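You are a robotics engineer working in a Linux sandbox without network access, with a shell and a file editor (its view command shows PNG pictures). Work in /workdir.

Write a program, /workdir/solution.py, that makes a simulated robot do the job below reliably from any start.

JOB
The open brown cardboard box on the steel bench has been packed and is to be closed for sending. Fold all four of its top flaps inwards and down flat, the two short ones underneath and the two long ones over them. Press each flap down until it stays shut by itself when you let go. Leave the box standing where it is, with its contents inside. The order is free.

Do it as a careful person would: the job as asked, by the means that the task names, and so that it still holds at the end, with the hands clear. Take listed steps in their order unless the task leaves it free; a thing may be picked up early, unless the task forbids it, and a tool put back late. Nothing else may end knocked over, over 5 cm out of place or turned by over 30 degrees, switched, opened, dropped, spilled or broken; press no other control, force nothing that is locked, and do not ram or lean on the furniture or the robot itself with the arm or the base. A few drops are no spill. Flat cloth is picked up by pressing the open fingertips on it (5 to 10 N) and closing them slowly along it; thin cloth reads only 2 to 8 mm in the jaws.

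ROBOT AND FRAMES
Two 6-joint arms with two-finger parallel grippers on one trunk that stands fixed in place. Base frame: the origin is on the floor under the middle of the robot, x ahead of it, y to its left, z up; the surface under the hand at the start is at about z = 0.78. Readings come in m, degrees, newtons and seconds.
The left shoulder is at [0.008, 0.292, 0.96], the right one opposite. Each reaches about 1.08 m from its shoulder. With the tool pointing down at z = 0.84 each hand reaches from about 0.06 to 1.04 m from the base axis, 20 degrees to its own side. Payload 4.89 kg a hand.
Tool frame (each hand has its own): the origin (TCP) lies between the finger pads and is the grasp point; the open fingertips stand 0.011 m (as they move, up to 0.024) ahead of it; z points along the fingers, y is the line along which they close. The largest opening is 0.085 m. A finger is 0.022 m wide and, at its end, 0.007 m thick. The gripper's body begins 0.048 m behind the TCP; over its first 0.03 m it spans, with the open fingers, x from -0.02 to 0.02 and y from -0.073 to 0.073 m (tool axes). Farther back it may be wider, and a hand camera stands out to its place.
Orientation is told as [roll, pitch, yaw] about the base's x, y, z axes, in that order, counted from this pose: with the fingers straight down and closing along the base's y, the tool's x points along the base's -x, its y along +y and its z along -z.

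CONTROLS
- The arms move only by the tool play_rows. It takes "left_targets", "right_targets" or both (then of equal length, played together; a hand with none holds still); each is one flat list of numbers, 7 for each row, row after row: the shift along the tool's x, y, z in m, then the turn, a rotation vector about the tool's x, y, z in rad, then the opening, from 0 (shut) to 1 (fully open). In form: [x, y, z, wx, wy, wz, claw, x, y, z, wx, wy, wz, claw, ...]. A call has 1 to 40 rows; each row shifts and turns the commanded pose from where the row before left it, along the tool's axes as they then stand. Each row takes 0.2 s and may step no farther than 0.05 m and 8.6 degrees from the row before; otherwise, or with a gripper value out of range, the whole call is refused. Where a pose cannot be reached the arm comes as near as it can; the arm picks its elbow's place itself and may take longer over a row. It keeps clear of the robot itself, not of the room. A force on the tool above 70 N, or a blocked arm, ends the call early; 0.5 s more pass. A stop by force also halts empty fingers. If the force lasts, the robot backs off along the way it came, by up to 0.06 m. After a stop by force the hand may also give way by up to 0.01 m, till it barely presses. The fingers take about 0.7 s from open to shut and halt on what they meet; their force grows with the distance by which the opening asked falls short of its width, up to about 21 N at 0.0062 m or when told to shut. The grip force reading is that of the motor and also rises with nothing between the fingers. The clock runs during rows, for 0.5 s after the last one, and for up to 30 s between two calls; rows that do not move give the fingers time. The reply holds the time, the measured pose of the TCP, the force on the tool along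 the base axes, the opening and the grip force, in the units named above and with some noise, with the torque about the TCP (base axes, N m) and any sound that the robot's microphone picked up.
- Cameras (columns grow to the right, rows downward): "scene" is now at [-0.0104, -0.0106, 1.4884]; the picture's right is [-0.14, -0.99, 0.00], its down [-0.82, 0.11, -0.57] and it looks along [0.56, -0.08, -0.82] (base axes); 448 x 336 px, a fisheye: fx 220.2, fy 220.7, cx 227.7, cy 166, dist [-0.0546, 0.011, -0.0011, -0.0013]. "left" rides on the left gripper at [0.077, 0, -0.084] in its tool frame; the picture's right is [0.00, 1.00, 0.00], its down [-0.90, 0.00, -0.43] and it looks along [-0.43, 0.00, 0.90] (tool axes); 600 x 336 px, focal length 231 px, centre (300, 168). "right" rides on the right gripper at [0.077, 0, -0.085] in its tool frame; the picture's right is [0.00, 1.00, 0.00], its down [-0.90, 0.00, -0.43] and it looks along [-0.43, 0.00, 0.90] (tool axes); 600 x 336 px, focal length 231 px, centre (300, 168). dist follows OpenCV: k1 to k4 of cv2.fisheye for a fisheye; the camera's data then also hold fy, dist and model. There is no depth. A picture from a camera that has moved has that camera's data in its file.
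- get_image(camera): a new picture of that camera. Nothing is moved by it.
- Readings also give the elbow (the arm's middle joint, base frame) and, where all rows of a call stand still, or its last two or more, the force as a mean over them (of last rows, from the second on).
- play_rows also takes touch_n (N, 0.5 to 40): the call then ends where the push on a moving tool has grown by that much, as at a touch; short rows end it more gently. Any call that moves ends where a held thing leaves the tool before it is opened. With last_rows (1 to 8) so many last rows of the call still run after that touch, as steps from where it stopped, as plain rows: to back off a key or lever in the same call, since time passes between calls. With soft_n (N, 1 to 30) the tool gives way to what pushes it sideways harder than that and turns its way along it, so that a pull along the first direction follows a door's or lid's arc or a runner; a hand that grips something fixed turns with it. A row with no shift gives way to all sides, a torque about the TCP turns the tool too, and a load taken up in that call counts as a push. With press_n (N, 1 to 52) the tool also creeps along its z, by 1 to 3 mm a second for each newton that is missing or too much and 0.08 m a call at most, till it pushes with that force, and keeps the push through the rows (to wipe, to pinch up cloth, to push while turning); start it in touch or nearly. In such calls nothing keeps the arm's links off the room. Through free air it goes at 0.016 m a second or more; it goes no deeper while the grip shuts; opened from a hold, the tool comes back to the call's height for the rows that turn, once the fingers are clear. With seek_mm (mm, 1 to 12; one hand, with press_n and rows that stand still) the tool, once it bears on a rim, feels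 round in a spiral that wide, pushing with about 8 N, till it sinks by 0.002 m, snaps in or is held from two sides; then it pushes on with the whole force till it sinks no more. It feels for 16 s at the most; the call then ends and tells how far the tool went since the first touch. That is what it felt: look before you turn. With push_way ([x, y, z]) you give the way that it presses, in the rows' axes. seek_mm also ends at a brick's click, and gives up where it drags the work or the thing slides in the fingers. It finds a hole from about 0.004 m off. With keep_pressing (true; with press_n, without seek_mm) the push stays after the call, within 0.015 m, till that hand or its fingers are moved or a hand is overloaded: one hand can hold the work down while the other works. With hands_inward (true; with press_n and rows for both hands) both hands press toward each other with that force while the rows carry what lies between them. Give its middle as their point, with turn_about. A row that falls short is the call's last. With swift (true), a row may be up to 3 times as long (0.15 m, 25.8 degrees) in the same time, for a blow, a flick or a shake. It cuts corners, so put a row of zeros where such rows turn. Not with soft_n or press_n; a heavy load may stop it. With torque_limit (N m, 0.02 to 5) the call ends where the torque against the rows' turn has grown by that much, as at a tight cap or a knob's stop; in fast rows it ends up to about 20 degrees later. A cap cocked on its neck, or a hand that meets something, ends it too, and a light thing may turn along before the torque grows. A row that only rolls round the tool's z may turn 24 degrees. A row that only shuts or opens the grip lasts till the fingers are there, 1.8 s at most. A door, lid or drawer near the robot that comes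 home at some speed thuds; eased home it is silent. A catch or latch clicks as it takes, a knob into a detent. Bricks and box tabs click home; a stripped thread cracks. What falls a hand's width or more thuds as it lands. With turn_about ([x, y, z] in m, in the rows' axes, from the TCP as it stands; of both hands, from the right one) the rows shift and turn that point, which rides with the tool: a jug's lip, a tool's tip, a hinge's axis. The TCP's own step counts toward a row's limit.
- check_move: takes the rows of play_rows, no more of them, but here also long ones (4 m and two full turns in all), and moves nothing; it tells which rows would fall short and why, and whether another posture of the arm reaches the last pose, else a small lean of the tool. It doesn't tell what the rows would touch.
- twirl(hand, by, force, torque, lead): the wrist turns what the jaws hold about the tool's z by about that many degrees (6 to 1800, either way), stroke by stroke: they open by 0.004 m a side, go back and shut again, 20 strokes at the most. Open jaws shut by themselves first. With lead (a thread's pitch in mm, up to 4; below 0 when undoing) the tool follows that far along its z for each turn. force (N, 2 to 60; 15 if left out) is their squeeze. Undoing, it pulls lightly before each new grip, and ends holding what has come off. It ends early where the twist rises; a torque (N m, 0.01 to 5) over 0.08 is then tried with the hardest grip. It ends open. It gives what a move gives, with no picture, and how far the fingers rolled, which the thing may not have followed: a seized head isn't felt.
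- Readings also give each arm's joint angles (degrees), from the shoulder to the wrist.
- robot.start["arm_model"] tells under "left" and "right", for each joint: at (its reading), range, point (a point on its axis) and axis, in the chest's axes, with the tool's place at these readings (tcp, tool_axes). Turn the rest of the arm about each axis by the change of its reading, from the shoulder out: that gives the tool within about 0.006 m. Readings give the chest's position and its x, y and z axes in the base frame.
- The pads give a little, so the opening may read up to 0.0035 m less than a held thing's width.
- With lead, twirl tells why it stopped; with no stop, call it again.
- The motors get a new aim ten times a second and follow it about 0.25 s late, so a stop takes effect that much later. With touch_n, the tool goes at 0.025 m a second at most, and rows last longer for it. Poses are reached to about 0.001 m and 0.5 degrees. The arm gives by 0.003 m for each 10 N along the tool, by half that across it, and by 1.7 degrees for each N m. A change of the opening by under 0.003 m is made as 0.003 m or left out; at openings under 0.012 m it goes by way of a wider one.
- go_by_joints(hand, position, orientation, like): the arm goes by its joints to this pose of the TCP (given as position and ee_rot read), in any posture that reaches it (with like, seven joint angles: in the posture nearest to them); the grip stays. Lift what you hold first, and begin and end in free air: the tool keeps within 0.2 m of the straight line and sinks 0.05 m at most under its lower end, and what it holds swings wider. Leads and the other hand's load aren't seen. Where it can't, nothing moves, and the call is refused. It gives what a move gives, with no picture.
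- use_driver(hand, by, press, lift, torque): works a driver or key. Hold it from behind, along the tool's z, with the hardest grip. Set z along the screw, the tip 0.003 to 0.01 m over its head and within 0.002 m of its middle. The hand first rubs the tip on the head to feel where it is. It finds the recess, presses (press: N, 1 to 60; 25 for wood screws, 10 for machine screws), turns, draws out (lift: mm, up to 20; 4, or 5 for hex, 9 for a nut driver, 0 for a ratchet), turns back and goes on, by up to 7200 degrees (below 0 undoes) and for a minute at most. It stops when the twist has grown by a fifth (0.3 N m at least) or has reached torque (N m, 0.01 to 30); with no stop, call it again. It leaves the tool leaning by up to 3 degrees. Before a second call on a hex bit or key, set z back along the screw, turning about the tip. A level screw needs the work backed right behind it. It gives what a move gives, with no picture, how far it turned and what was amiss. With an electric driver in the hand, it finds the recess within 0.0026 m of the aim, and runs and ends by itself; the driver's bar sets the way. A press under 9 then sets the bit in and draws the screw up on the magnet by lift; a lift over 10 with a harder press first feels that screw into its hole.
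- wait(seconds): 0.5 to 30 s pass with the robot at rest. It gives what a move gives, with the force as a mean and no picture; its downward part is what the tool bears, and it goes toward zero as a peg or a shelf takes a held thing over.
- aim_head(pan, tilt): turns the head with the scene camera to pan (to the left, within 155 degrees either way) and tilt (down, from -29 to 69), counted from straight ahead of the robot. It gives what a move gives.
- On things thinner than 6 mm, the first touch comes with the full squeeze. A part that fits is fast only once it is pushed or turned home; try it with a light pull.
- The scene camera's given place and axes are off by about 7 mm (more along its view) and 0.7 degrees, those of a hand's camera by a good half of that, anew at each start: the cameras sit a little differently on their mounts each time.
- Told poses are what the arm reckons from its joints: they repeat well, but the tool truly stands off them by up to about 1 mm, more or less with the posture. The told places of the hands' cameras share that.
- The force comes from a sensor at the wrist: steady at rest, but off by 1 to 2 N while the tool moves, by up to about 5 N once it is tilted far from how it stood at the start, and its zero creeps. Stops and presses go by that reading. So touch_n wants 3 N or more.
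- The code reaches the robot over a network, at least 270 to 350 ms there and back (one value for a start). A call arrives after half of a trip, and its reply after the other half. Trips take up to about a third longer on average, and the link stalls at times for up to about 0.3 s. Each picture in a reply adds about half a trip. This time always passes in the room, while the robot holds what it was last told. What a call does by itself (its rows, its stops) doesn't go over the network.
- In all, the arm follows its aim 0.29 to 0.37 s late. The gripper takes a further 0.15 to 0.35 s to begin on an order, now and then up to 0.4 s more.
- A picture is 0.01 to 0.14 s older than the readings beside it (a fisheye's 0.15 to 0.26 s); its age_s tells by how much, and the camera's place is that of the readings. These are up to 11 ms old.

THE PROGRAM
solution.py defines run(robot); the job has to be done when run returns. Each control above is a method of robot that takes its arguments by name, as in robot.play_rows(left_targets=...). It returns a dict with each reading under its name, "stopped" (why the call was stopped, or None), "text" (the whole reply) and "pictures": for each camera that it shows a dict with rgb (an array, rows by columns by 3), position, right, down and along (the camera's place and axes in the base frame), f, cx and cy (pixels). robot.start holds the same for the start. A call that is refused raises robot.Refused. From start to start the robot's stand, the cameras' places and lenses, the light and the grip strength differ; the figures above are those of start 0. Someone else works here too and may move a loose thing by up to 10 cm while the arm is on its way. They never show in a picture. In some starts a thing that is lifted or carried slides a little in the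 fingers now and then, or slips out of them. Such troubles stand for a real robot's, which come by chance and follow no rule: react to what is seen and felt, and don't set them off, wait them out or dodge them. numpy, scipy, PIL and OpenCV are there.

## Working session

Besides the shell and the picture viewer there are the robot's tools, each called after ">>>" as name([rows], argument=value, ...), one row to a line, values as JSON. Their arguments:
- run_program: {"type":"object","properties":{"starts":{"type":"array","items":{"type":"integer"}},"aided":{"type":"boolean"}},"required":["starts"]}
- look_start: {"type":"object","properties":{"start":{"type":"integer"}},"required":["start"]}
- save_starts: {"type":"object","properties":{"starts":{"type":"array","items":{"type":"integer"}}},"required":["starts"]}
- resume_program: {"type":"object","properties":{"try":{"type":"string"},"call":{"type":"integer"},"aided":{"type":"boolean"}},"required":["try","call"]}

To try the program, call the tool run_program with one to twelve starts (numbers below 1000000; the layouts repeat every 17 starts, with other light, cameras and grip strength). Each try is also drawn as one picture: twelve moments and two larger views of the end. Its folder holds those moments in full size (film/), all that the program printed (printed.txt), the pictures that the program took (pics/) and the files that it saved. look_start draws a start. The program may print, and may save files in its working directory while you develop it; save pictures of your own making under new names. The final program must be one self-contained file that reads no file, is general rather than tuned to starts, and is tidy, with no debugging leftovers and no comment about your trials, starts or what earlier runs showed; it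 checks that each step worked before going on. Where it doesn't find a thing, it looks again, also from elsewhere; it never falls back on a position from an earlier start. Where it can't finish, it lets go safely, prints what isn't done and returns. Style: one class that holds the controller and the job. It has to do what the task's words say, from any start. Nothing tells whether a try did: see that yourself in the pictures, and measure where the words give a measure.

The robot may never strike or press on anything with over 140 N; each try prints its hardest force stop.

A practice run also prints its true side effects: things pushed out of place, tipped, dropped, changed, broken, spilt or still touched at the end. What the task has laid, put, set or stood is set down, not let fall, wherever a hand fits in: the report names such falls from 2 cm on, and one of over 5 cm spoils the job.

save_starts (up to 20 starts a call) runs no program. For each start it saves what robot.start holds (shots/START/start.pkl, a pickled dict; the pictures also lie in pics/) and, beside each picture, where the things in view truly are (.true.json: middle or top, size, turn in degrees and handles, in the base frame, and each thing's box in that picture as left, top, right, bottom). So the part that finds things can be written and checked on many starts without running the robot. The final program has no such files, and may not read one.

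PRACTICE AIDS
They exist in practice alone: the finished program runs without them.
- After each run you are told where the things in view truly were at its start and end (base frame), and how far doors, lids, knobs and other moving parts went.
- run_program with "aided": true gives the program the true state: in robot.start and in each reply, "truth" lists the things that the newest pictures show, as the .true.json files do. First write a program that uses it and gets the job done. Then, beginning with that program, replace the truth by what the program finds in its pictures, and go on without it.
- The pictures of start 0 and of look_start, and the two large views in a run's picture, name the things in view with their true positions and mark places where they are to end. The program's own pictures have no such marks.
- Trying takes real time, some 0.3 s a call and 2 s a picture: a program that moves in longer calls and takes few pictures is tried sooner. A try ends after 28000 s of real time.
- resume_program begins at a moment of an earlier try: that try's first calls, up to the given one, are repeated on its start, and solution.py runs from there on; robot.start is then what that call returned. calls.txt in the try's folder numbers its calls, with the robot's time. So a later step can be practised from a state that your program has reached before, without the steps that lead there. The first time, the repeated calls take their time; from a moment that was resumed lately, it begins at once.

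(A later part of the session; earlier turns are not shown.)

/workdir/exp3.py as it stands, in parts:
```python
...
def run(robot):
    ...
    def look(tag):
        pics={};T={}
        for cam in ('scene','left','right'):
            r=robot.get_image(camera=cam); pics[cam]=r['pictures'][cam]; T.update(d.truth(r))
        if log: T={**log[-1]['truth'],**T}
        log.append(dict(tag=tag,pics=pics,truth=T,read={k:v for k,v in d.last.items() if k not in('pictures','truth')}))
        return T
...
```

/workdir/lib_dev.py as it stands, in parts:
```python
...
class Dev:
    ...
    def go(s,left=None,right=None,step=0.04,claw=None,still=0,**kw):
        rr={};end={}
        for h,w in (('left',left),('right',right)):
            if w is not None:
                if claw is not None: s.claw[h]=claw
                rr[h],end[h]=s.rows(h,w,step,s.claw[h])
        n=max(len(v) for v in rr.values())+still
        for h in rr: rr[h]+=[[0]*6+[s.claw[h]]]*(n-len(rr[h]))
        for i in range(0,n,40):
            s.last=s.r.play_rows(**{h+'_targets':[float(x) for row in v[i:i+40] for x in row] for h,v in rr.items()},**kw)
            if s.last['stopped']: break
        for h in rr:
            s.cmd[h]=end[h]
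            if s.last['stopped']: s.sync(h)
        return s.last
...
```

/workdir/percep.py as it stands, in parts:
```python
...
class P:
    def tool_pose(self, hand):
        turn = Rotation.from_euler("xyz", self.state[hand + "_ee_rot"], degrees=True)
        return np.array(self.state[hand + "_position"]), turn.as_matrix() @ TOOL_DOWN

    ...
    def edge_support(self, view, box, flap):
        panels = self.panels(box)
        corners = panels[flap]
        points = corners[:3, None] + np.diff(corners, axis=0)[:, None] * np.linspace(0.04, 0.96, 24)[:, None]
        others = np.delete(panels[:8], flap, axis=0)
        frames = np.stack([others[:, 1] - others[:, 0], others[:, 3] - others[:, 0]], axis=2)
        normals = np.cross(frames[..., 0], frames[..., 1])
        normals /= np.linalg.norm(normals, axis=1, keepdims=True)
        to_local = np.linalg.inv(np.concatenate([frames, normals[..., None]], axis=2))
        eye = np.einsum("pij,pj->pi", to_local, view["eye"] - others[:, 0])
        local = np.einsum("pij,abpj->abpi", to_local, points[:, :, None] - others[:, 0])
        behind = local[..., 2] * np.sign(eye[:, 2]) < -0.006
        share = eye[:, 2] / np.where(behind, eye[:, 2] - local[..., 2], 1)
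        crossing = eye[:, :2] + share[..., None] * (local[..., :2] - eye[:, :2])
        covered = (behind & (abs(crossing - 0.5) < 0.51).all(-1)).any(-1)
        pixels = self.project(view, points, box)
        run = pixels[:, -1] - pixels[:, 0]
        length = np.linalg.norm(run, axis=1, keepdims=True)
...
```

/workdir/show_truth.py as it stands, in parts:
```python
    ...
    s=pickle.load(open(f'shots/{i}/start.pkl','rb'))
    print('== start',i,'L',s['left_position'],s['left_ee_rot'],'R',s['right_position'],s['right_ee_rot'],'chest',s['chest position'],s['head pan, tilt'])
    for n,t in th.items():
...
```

```bash
cd /workdir; cat > main.py <<'E'
"""Closes an open cardboard box: the short flaps first, the long flaps over them.

A model of the box (place, size and the angle of each flap) is fitted to its outline and
edges in the pictures of the head camera and both hand cameras. One closed gripper then
sweeps a flap round its crease, eases it home and presses it. A flap counts as shut once it
was felt to stop level with the rim and is seen to lie flat with the hands away.
"""

import cv2
import numpy as np
from scipy.ndimage import map_coordinates
from scipy.optimize import least_squares
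from scipy.spatial.transform import Rotation

HANDS = {"left": 1, "right": -1}  # the side of the robot that each is on
CAMERAS = ("scene", "left", "right")
TOOL_DOWN = np.diag([-1.0, 1.0, -1.0])
UP = np.array([0.0, 0.0, 1.0])
BENCH_HEIGHT = 0.78
FINGERTIP = 0.024  # m that the closed fingertips stand ahead of the TCP
FINGER_RADIUS = 0.012
ARM_RADIUS = 0.11  # generous, for what an arm may hide in a picture

# Flaps are numbered 0 to 3 by their side of the box: +x, +y, -x, -y in the box's own axes.
# Their angles are in degrees outward from upright.
SHUT, HOVERING, LOWEST_TO_RAISE, IN_THE_WAY, RAISED = -90.0, -82.0, -60.0, -8.0, 8.0
SHORT_SLACK, LONG_SLACK = 15.0, 3.0  # degrees off flat; the long flaps hold the short ones down
FLAP_ANGLES = np.r_[np.arange(SHUT, -60, 2), np.arange(-60, 61, 4)]
BOARD = 0.004  # thickness of the cardboard
DIP = 0.035  # how far from its free edge a flap is pushed
CLEARANCE = 0.035
TRIES_PER_FLAP = 4

# The box is one vector: the middle of its rim, its roll, pitch and yaw, its size, the length
# of its flaps, their angles, and for each camera the shift and turn that it is off by.
CENTRE, TURN, SIZE, FLAP_LENGTH = slice(0, 3), slice(3, 6), slice(6, 9), 9
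ANGLES, MOUNTS = slice(10, 14), slice(14, 32)
UNITS = np.repeat([0.01, 2.0, 0.01, 5.0, 0.01], [3, 3, 4, 4, 18])
# How far a fit may stray from its guess, for a box not yet seen and for one measured before.
MOUNT_SPREAD = np.repeat([0.002, 0.0035, 0.005, 0.0016, 0.003, 0.0016, 0.003], [2, 1, 3, 3, 3, 3, 3])
NEW_SPREAD = np.r_[[1.0] * 3, 0.5, 0.5, 90, [1.0] * 4, [30] * 4, MOUNT_SPREAD]
KNOWN_SPREAD = np.r_[0.05, 0.05, 0.0005, 0.1, 0.1, 15, [0.0003] * 4, [5] * 4, 0.3 * MOUNT_SPREAD]
SMALLEST_PATCH = 1500  # pixels


class BoxCloser:
    def __init__(self, robot):
        self.robot = robot
        self.state = robot.start
        self.box = None
        self.pressed = [False] * 4
        self.tries = [0] * 4

    # ---------------------------------------------------------------- the job

    def run(self):
        try:
            self.survey()
            while (step := self.next_step()) is not None:
                self.turn_flap(*step)
                self.survey(first=step[0])
            print("The box is closed: all four flaps lie flat, the short ones underneath.")
        except (RuntimeError, self.robot.Refused) as trouble:
            print(f"Stopped: {trouble}. Not done: {self.what_is_open()}.")
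            for hand in HANDS:
                self.lift(hand)

    def next_step(self):
        """The flap to turn next and the angle to turn it to; None once all are shut."""
        short, long = self.flap_pairs(self.box)
        angles = self.box[ANGLES]
        open_short = [flap for flap in short if not self.is_shut(flap)]
        open_long = [flap for flap in long if not self.is_shut(flap)]
        in_the_way = [flap for flap in long if angles[flap] < IN_THE_WAY]
        if open_short and in_the_way:
            if angles[in_the_way].min() < LOWEST_TO_RAISE:
                raise RuntimeError("a long flap lies too low for the short ones to go under it")
            return in_the_way[0], RAISED
        if open_short or open_long:
            hinges = self.hinges(self.box)[0]
            return min(open_short or open_long, key=lambda flap: (self.tries[flap], hinges[flap, 0])), SHUT
        return None

    def is_shut(self, flap):
        slack = SHORT_SLACK if flap in self.flap_pairs(self.box)[0] else LONG_SLACK
        return self.pressed[flap] and self.box[ANGLES][flap] < SHUT + slack

    def what_is_open(self):
        if self.box is None:
            return "all four flaps are still to be folded"
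        short, long = (sum(not self.is_shut(flap) for flap in pair) for pair in self.flap_pairs(self.box))
        return f"{short} short and {long} long flaps aren't known to be shut"

    def turn_flap(self, flap, goal):
        """One try at a flap. It is broken off where the box has moved or the hand meets something."""
        self.tries[flap] += 1
        if self.tries[flap] > TRIES_PER_FLAP:
            raise RuntimeError(f"a flap isn't in place after {TRIES_PER_FLAP} tries")
        self.pressed[flap] = False
        hand, (above, beside, *sweep) = self.plan_sweep(flap, goal)
        ready = (self.move({hand: [above]}) and self.box_stands_still(hand)
                 and self.move({hand: [beside]}, step=0.005, touch_n=6) and self.box_stands_still(hand))
        if ready:
            swept = self.move({hand: sweep}, step=0.01, touch_n=8)
            if goal == SHUT:
                self.pressed[flap] = self.press_home(hand, flap)
            if swept or self.pressed[flap]:
                self.box[ANGLES][flap] = goal
        self.lift(hand)

    def press_home(self, hand, flap):
        """Eases the flap down to its stop and presses it. True if that stop is level with the rim."""
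        if self.tip_over_rim(hand) > 0.03:
            return False
        tcp, axes = self.tool_pose(hand)
        self.move({hand: [(tcp - 0.035 * UP, axes)]}, step=0.001, touch_n=5)
        if not self.state["stopped"] or abs(self.tip_over_rim(hand) + BOARD) > 0.012:
            return False
        self.play({hand: np.zeros((6, 7))}, press_n=3 + 3 * self.tries[flap])
        return True

    def tip_over_rim(self, hand):
        tcp, axes = self.tool_pose(hand)
        return (tcp + FINGERTIP * axes[:, 2] - self.box[CENTRE]) @ self.hinges(self.box)[3]

    # ---------------------------------------------------------------- planning

    def plan_sweep(self, flap, goal):
        """The hand, and its poses, that sweep the flap with the least lean of the tool."""
        hinge, out = (part[flap] for part in self.hinges(self.box)[:2])
        hands = sorted(HANDS, key=lambda hand: -HANDS[hand] * (out[1] if abs(out[1]) > 0.7 else hinge[1]))
        for hand in hands[:1 if abs(out[1]) > 0.7 else 2]:
            for lean in (0, 15, 25, 35, 45):
                poses = self.sweep_poses(flap, goal, lean)
                with_margin = (poses[0][0] + 0.02 * (out + UP), poses[0][1])
                rows = self.rows(hand, [with_margin] + poses, step=np.inf, turn=np.inf)
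                reply = self.robot.check_move(**{hand + "_targets": rows.ravel().tolist()})
                if "fall short" not in reply["text"]:
                    return hand, poses
        raise RuntimeError("a flap is out of reach")

    def sweep_poses(self, flap, goal, lean):
        """Tool poses: over the flap, beside it, then round its crease.

        For reach the tool may lean over the box at first; it comes upright on the way.
        """
        hinges, outs, _, up = self.hinges(self.box)
        hinge, out = hinges[flap], outs[flap]
        length, start = self.box[FLAP_LENGTH], self.box[ANGLES][flap]
        side = 1 if goal == SHUT else -1  # the finger is outside the flap, or inside it
        ahead = 1 if out[0] > 0.7 else -1  # the hand's camera is kept outside, or toward the robot
        heading = np.degrees(np.arctan2(ahead * out[1], ahead * out[0]))

        def tip(angle):
            sin, cos = np.sin(np.radians(angle)), np.cos(np.radians(angle))
            if side * sin > 0:  # the flap leans toward the finger, which bears on its free edge
                across, height = length * sin, length * cos - DIP
            else:
                across, height = (length - DIP) * sin, (length - DIP) * cos
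            return hinge + (across + side * FINGER_RADIUS * cos) * out + height * up

        def pose(point, angle):
            axes = self.tool_axes(heading, ahead * lean * np.clip(1 + angle / 70, 0, 1))
            return point - FINGERTIP * axes[:, 2], axes

        away = np.radians(min(start, 0) if goal == SHUT else 0)
        gap = CLEARANCE + DIP * np.tan(np.radians(lean))
        beside = tip(start) + side * gap * (np.cos(away) * out - np.sin(away) * up)
        above = np.r_[beside[:2], self.safe_height()]
        angles = np.linspace(max(start, HOVERING), max(goal, HOVERING), 14)
        return [pose(above, start), pose(beside, start)] + [pose(tip(angle), angle) for angle in angles]

    def safe_height(self):
        """The height at which fingertips pass over upright flaps."""
        return self.box[CENTRE][2] + self.box[FLAP_LENGTH] + CLEARANCE

    # ---------------------------------------------------------------- moving

    @staticmethod
    def tool_axes(heading, lean):
        """The tool's axes with the fingers leaning from straight down toward a heading."""
        return Rotation.from_euler("yz", [-lean, heading], degrees=True).as_matrix() @ TOOL_DOWN

    def tool_pose(self, hand):
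        turn = Rotation.from_euler("xyz", self.state[hand + "_ee_rot"], degrees=True)
        return np.array(self.state[hand + "_position"]), turn.as_matrix() @ TOOL_DOWN

    def rows(self, hand, poses, step, turn=0.14):
        """Rows that take the hand through the poses, with the fingers shut."""
        position, axes = self.tool_pose(hand)
        rows = []
        for target, target_axes in poses:
            shift, spin = target - position, Rotation.from_matrix(axes.T @ target_axes).as_rotvec()
            count = max(1, int(np.ceil(max(np.linalg.norm(shift) / step, np.linalg.norm(spin) / turn))))
            for _ in range(count):
                rows.append(np.r_[axes.T @ shift / count, spin / count, 0])
                axes = axes @ Rotation.from_rotvec(spin / count).as_matrix()
            position = target
        return np.array(rows)

    def play(self, rows, **options):
        count = max(map(len, rows.values()))
        rows = {hand: np.pad(part, ((0, count - len(part)), (0, 0))) for hand, part in rows.items()}
        for first in range(0, count, 40):
            targets = {hand + "_targets": part[first:first + 40].ravel().tolist() for hand, part in rows.items()}
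            self.state = self.robot.play_rows(**targets, **options)
            if self.state["stopped"]:
                break

    def move(self, paths, step=0.035, **options):
        """Takes each hand through its poses and lets it settle. True if all got there unhindered."""
        self.play({hand: self.rows(hand, poses + poses[-1:], step) for hand, poses in paths.items()}, **options)
        misses = [np.linalg.norm(self.tool_pose(hand)[0] - poses[-1][0]) for hand, poses in paths.items()]
        return not self.state["stopped"] and max(misses) < 0.01

    def lift(self, hand):
        """Takes a hand straight up from among the flaps."""
        tcp, axes = self.tool_pose(hand)
        if self.box is not None and (rise := self.safe_height() + FINGERTIP - tcp[2]) > 0.005:
            self.move({hand: [(tcp + rise * UP, axes)]}, step=0.025)

    # ---------------------------------------------------------------- looking

    def survey(self, first=0):
        """Measures the box with both hands away from it, from other places too if need be."""
        aim = self.spot_box() if self.box is None else self.box[CENTRE]
        for offset in (0.0, -0.1, 0.08, -0.18, 0.0):
            self.watch(aim, offset)
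            views = self.look(CAMERAS)
            box = self.measure(views, first) if len(views) == len(CAMERAS) else None
            if box is None:
                aim = self.spot_box()
            elif self.box is None and np.linalg.norm(box[CENTRE] - aim) > 0.08:
                aim = box[CENTRE]
            else:
                self.box = box
                return
        raise RuntimeError("the box can't be made out in the pictures")

    def spot_box(self):
        """Roughly where the middle of the rim is, from the head camera alone."""
        for pan, tilt in ((0, 45), (40, 45), (-40, 45), (0, 20), (0, 68)):
            self.state = self.robot.aim_head(pan=pan, tilt=tilt)
            for view in self.look(["scene"]):
                eye, way = view["eye"], view["middle"]
                if way[2] < -0.2:
                    return eye + way * (BENCH_HEIGHT + 0.2 - eye[2]) / way[2] + 0.07 * UP
        raise RuntimeError("no cardboard box is in sight")

    def watch(self, aim, offset):
        """Points the head at the box, and the hand cameras from high on either side of it."""
        paths = {}
        for hand, side in HANDS.items():
            place = np.array([min(aim[0], 0.5) + offset, aim[1] + side * 0.38, aim[2] + 0.37])
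            heading = np.degrees(np.arctan2(aim[1] - place[1], aim[0] - place[0]))
            paths[hand] = [(place, self.tool_axes(heading, 37))]
        self.move(paths)
        pan = np.degrees(np.arctan2(aim[1], aim[0]))
        if abs(pan - self.state["head pan, tilt"][0]) > 10:
            self.state = self.robot.aim_head(pan=pan, tilt=45)

    def look(self, cameras):
        """New views from those of the cameras that show cardboard."""
        views = [self.make_view(camera, self.robot.get_image(camera=camera)["pictures"][camera]) for camera in cameras]
        return [view for view in views if view["area"] > SMALLEST_PATCH]

    def box_stands_still(self, hand):
        """Checks with the head and the idle hand that the box is where the plan has it."""
        views = self.look([camera for camera in CAMERAS if camera != hand])
        if not views:
            return False
        box = self.refine(views, self.box, KNOWN_SPREAD)[1]
        return np.linalg.norm(self.hinges(box)[0] - self.hinges(self.box)[0], axis=1).max() < 0.012

    @staticmethod
    def largest_patch(mask):
        mask = cv2.morphologyEx(mask.astype(np.uint8), cv2.MORPH_OPEN, np.ones((3, 3)))
        mask = cv2.morphologyEx(mask, cv2.MORPH_CLOSE, np.ones((5, 5)))
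        outlines, _ = cv2.findContours(mask, cv2.RETR_EXTERNAL, cv2.CHAIN_APPROX_SIMPLE)
        patch = np.zeros_like(mask)
        if outlines:
            cv2.drawContours(patch, [max(outlines, key=cv2.contourArea)], 0, 1, cv2.FILLED)
        return patch > 0

    def cardboard(self, rgb):
        """The largest brown patch of a picture; the shade of brown is taken from the patch itself."""
        image = cv2.GaussianBlur(rgb.astype(np.float32), (0, 0), 0.9)
        top, low = image.max(2), image.min(2)
        grey = image[(top > 60) & (top < 240) & (low > 0.75 * top) & (image[..., 0] < 1.12 * image[..., 2])]
        if len(grey) > SMALLEST_PATCH:
            image /= np.median(grey / grey[:, 1:2], axis=0)
        red, green, blue = np.moveaxis(image, 2, 0)
        warmth = red - blue
        hue, depth = (green - blue) / np.maximum(warmth, 1), warmth / np.maximum(red, 1)
        rough = self.largest_patch((hue > 0.35) & (hue < 0.8) & (depth > 0.2) & (depth < 0.68) & (red > 25))
        if not rough.any():
            return rough
        hue_error, usual_depth = (hue - np.median(hue[rough])) * warmth, np.median(depth[rough])
        same_hue = (abs(hue_error) < 0.1 * warmth + 2.5) | ((top > 240) & (hue_error > 0))
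        same_depth = (depth > 0.4 * usual_depth) & (warmth < (usual_depth + 0.2) * red + 4) & (warmth > 3)
        yellow = (hue_error > 0.1 * warmth + 5) & (depth > usual_depth + 0.1)
        amid_yellow = cv2.morphologyEx(yellow.astype(np.uint8), cv2.MORPH_CLOSE, np.ones((13, 13))) > 0
        return self.largest_patch(same_hue & same_depth & ~amid_yellow)

    def make_view(self, camera, picture):
        """What the fit needs of a picture, as a pinhole camera would see it."""
        rgb, f = picture["rgb"], picture["f"]
        layers = np.dstack([self.cardboard(rgb), np.ones(rgb.shape[:2]), rgb[..., :2].mean(2)]).astype(np.float32)
        lens = np.array([[f, 0, picture["cx"]], [0, picture.get("fy", f), picture["cy"]], [0, 0, 1]])
        if picture.get("model") == "fisheye":
            pinhole = np.array([[f, 0, 320], [0, f, 240], [0, 0, 1]])
            maps = cv2.fisheye.initUndistortRectifyMap(
                lens, np.array(picture["dist"]), np.eye(3), pinhole, (640, 480), cv2.CV_32FC1)
            layers, lens = cv2.remap(layers, *maps, cv2.INTER_LINEAR), pinhole
        view = {"camera": camera, "lens": lens, "eye": np.array(picture["position"]),
                "axes": np.array([picture["right"], picture["down"], picture["along"]])}
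        card = layers[..., 0] > 0.5
        rows, columns = np.indices(card.shape)
        rays = np.dstack([columns, rows, np.ones_like(rows)]) @ np.linalg.inv(lens @ view["axes"]).T
        rays /= np.linalg.norm(rays, axis=2, keepdims=True)
        hidden = (self.behind_arms(view, rays) | (layers[..., 1] < 0.99)) & ~card
        patches = cv2.connectedComponents((card | hidden).astype(np.uint8))[1]
        background = ~np.isin(patches, patches[card][:1])
        border = card & (cv2.erode(card.astype(np.uint8), np.ones((3, 3))) == 0)
        shade = cv2.GaussianBlur(np.log(layers[..., 2] + 15), (0, 0), 1.0)
        view.update(area=card.sum(), middle=rays[card].sum(0) / max(card.sum(), 1), hidden=hidden.astype(np.uint8),
                    outline=np.argwhere(border)[::4, ::-1].astype(float), slopes=np.gradient(shade)[::-1],
                    outside=cv2.distanceTransform(background.astype(np.uint8), cv2.DIST_L2, 5))
        return view

    def behind_arms(self, view, rays):
        """The pixels in which the robot's own arms and fingers may hide the box."""
        hidden = np.zeros(rays.shape[:2], bool)
        for hand in HANDS:
            tcp, axes = self.tool_pose(hand)
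            if hand == view["camera"]:
                hidden[int(self.project(view, tcp + FINGERTIP * axes[:, 2])[1]) - 10:] = True
                continue
            palm, wrist, elbow = tcp - 0.05 * axes[:, 2], tcp - 0.24 * axes[:, 2], self.state[hand + "_elbow"]
            for way in np.vstack([np.linspace(palm, wrist, 4), np.linspace(wrist, elbow, 6)]) - view["eye"]:
                hidden |= rays @ way > np.sqrt(max(way @ way - ARM_RADIUS ** 2, 0))
        return hidden

    # ---------------------------------------------------------------- the model of the box

    @staticmethod
    def flap_pairs(box):
        """The numbers of the short flaps and of the long flaps."""
        return ([0, 2], [1, 3]) if box[SIZE][0] > box[SIZE][1] else ([1, 3], [0, 2])

    @staticmethod
    def hinges(box):
        """Each crease's middle, outward direction and half span, and the box's upward direction."""
        x, y, up = Rotation.from_euler("xyz", box[TURN], degrees=True).as_matrix().T
        out = np.array([x, y, -x, -y])
        offsets = out * np.tile(box[SIZE][:2], 2)[:, None] / 2
        return box[CENTRE] + offsets, out, np.roll(offsets, -1, axis=0), up

    def panels(self, box):
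        """The corners of the four flaps (from the crease round the free edges), four walls and the rim."""
        middle, out, span, up = self.hinges(box)
        angles = np.radians(box[ANGLES])[:, None]
        reach = box[FLAP_LENGTH] * (np.cos(angles) * up + np.sin(angles) * out)
        edge = span * (1 - BOARD / np.linalg.norm(span, axis=1, keepdims=True))
        drop = -box[SIZE][2] * up
        flaps = middle[:, None] + np.stack([-edge, reach - edge, reach + edge, edge], axis=1)
        flaps[self.flap_pairs(box)[0]] -= BOARD * up
        walls = middle[:, None] + np.stack([-span, drop - span, drop + span, span], axis=1)
        return np.vstack([flaps, walls, walls[None, :, 0]])

    @staticmethod
    def project(view, points, box=None):
        mounts = np.zeros(18) if box is None else box[MOUNTS]
        shift, turn = mounts.reshape(3, 2, 3)[CAMERAS.index(view["camera"])]
        seen = (points - view["eye"]) @ view["axes"].T + shift
        seen = (seen + seen @ np.cross(np.eye(3), turn)) @ view["lens"].T
        return seen[..., :2] / np.maximum(seen[..., 2:], 0.02)

    @staticmethod
    def sample(image, pixels):
        return map_coordinates(image, [pixels[..., 1], pixels[..., 0]], order=1, mode="nearest")

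    def outline_errors(self, views, box):
        """Pixels by which cardboard lies outside the model, and the model's edges outside the cardboard."""
        panels, errors = self.panels(box), []
        for view in views:
            corners = self.project(view, panels, box)
            sides = np.roll(corners, -1, axis=1) - corners
            normals = sides[..., ::-1] * [1, -1] / (np.linalg.norm(sides, axis=2, keepdims=True) + 1e-9)
            normals *= np.sign((normals * (corners - corners.mean(1, keepdims=True))).sum((1, 2)))[:, None, None]
            beyond = view["outline"] @ normals.reshape(-1, 2).T - (normals * corners).sum(2).ravel()
            errors.append(np.maximum(beyond.reshape(-1, len(panels), 4).max(2).min(1), 0))
            edges = corners[:8, :3, None] + sides[:8, :3, None] * np.linspace(0, 1, 14)[:, None]
            errors.append(self.sample(view["outside"], edges).ravel())
        return np.concatenate(errors)

    def misfit(self, views, box):
        errors = self.outline_errors(views, box)
        return errors / (1 + errors ** 2) ** 0.25

    def refine(self, views, guess, spread):
        """The cost of the box near the guess that fits the outlines best, and that box."""
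        def residuals(change):
            box = guess + change * UNITS
            flaps_meet = (box[FLAP_LENGTH] - box[SIZE][:2].min() / 2) / 0.001
            past_shut = np.minimum(box[ANGLES] - SHUT, 0)
            return np.r_[self.misfit(views, box), change * UNITS / spread, past_shut, flaps_meet]

        def jacobian(change):
            here = residuals(change)
            return np.array([residuals(change + step) - here for step in 0.05 * np.eye(len(change))]).T / 0.05

        fit = least_squares(residuals, np.zeros(len(guess)), jacobian, max_nfev=40, ftol=2e-4)
        return fit.cost, guess + fit.x * UNITS

    @staticmethod
    def covered(eye, points, panels):
        """Which of the points lie behind one of the panels."""
        first, second = panels[:, 1] - panels[:, 0], panels[:, 3] - panels[:, 0]
        normals = np.cross(first, second)
        normals /= np.linalg.norm(normals, axis=1, keepdims=True)
        to_panel = np.linalg.inv(np.stack([first, second, normals], axis=2))
        eye = np.einsum("pij,pj->pi", to_panel, eye - panels[:, 0])
        points = np.einsum("pij,...pj->...pi", to_panel, points[..., None, :] - panels[:, 0])
        behind = points[..., 2] * np.sign(eye[:, 2]) < -2.5 * BOARD
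        share = eye[:, 2] / np.where(behind, eye[:, 2] - points[..., 2], 1)
        crossing = eye[:, :2] + share[..., None] * (points[..., :2] - eye[:, :2])
        return (behind & (abs(crossing - 0.5) < 0.51).all(-1)).any(-1)

    def edge_support(self, view, box, flap):
        """How well the picture bears out the flap's three free edges, in pixels of length.

        Stretches that are hidden, or that lie on a line of the rim or another flap, tell nothing.
        """
        panels = self.panels(box)
        corners = panels[flap]
        inward = np.cross(corners[1] - corners[0], corners[3] - corners[0])
        underside = corners + BOARD * inward / np.linalg.norm(inward)
        points = underside[:3, None] + np.diff(corners, axis=0)[:, None] * np.linspace(0.04, 0.96, 24)[:, None]
        pixels = self.project(view, points, box)
        visible = ~self.covered(view["eye"], points, np.delete(panels[:8], flap, axis=0))
        visible &= self.sample(view["hidden"], pixels) == 0

        others = self.project(view, np.delete(panels[[0, 1, 2, 3, 8]], flap, axis=0), box)
        lines = (np.roll(others, -1, axis=1) - others).reshape(-1, 2)
        offsets = pixels[:, :, None] - others.reshape(-1, 2)
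        along = np.clip((offsets * lines).sum(-1) / ((lines ** 2).sum(-1) + 1e-9), 0, 1)
        own = np.linalg.norm(offsets - along[..., None] * lines, axis=-1).min(-1) > 2

        runs = pixels[:, -1:] - pixels[:, :1]
        lengths = np.linalg.norm(runs, axis=2) + 1e-9
        across = runs[..., ::-1] * [1, -1] / lengths[..., None]
        nearby = pixels + np.array([-1, 0, 1])[:, None, None, None] * across
        slopes = sum(self.sample(slope, nearby) * across[..., axis] for axis, slope in enumerate(view["slopes"]))
        strength = (abs(slopes) * np.array([0.85, 1, 0.85])[:, None, None]).max(0)
        support = own * (strength / (strength + 0.03) - 0.4)
        support[self.sample(view["outside"], pixels) > 2.5] = -1
        return (visible * support * lengths).mean(1).sum()

    def flap_angle(self, views, box, flap, expected):
        """The angle that suits the edges and outlines best; where they leave it open, the expected one."""
        def score(angle):
            trial = box.copy()
            trial[ANGLES][flap] = angle
            edges = sum(self.edge_support(view, trial, flap) for view in views)
            return edges - 0.2 * (self.misfit(views, trial) ** 2).sum() + 15 * (abs(angle - expected) < 2)

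        return max(FLAP_ANGLES, key=score)

    @staticmethod
    def first_guesses(views):
        """Square boxes with upright flaps, where the cardboard is and about as large."""
        ways = [view["middle"] / np.linalg.norm(view["middle"]) for view in views]
        across = [np.eye(3) - np.outer(way, way) for way in ways]
        middle = np.linalg.solve(sum(across), sum(part @ view["eye"] for part, view in zip(across, views)))
        side = 0.7 * np.mean([np.sqrt(view["area"]) / view["lens"][0, 0] * np.linalg.norm(middle - view["eye"])
                              for view in views])
        return [np.r_[middle + 0.15 * side * UP, 0, 0, yaw, side, side, 0.8 * side, side / 2, np.zeros(22)]
                for yaw in (-30, 0, 30)]

    def measure(self, views, first):
        """The box in these views, the given flap measured first; None if no box fits them."""
        guesses, spread = (self.first_guesses(views), NEW_SPREAD) if self.box is None else ([self.box], KNOWN_SPREAD)
        box = min((self.refine(views, guess, spread) for guess in guesses), key=lambda fit: fit[0])[1]
        expected = (box if self.box is None else self.box)[ANGLES].copy()
        short, long = self.flap_pairs(box)
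        short_are_covered = any(self.pressed[flap] for flap in long)
        if short_are_covered:
            box[ANGLES][short] = SHUT
        for flap in sorted(long if short_are_covered else short + long, key=lambda flap: flap != first):
            box[ANGLES][flap] = self.flap_angle(views, box, flap, expected[flap])
        if self.box is None:
            box[MOUNTS] = 0
        spread = spread.copy()
        spread[ANGLES] = 0.3
        box = self.refine(views, box, spread)[1]
        fits = np.mean(self.outline_errors(views, box) > 3) < 0.08
        return box if fits and box[SIZE].min() > 0.05 and abs(box[TURN][:2]).max() < 8 else None


def run(robot):
    BoxCloser(robot).run()
E
cat > otest.py <<'E'
# offline test of main.py's perception on logged pictures
import pickle,glob,time,sys,numpy as np
from main import *
np.set_printoptions(precision=3,suppress=True,linewidth=200)
IDX={'right flap':0,'back flap':1,'left flap':2,'front flap':3}
class Fake: start=None
def true_of(e):
    T=e['truth']; c=(np.array(T['back flap']['pivot'])+T['front flap']['pivot'])/2
    d=np.array(T['back flap']['pivot'])-T['front flap']['pivot']
    return c,np.degrees(np.arctan2(-d[0],d[1])),np.array([T[k]['now'] for k in IDX])
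def views_of(p,e,cams=CAMERAS):
    p.state=e['read']; return [p.make_view(c,e['pics'][c]) for c in cams]
if __name__=='__main__':
  bad=[];mv=[];pe=[];n=0
  for f in sorted(glob.glob(sys.argv[1])):
    log=pickle.load(open(f,'rb')); p=BoxCloser(Fake)
    for i,e in enumerate(log):
        kind=e['tag'].split()[-1]; k=IDX.get(' '.join(e['tag'].split()[:2]),0)
        if kind in('above','beside'):
            V=views_of(p,e,('scene','right' if k in(0,1) else 'left')); b=p.refine(V,p.box,KNOWN_SPREAD)[1]
            mv.append((np.linalg.norm(p.hinges(b)[0]-p.hinges(p.box)[0],axis=1).max(),k,min(v['area'] for v in V))); continue
        if kind in('part','done'): p.box[10+k]=-90; p.pressed[k]=True
        V=views_of(p,e); b=p.measure(V,k); c,yaw,a=true_of(e); n+=1
        if b is None: print(f,i,'NO FIT'); continue
        p.box=b; err=b[10:14]-a; bad.append(np.mean(p.outline_errors(V,b)>3)); pe.append(b[:3]-c)
        if abs(err).max()>3.5 or (a[err>2.5]<-89).any(): print(f[5:16],i,e['tag'],'true',a.round(),'err',err.round())
  print(n,'looks; outlier share max %.3f'%max(bad),'centre err min/max',np.min(pe,0),np.max(pe,0))
  if mv: print('still check max by flap',[round(max(m[0] for m in mv if m[1]==k),4) for k in range(4)],'min area',min(m[2] for m in mv))
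E
python3 -c "
from otest import *
p=BoxCloser(Fake); b=np.r_[0,0,0,0,0,0,.4,.3,.2,.15,np.zeros(22)]; c=p.panels(b)[0]; print(np.cross(c[1]-c[0],c[3]-c[0]))"
(python3 otest.py 'runs/007*/log.pkl' > o1.txt &  python3 otest.py 'runs/00[56]*/log.pkl' > o2.txt; wait); cat o1.txt o2.txt
```

```text
[-0.044  0.     0.   ]
007_start12 4 right flap part true [-82.   5.   7.   1.] err [-8.  2.  1.  2.]
007_start12 8 left flap part true [-90.   5. -85.   1.] err [ 0.  2. -5.  2.]
007_start13 4 right flap part true [-81.   5.   7.   1.] err [-5.  3.  1.  2.]
54 looks; outlier share max 0.020 centre err min/max [-0.003 -0.001 -0.001] [0.011 0.011 0.006]
65 looks; outlier share max 0.016 centre err min/max [-0.    -0.002 -0.001] [0.005 0.008 0.008]
still check max by flap [np.float64(0.0023), np.float64(0.0029), np.float64(0.0042), np.float64(0.0027)] min area 5827
```

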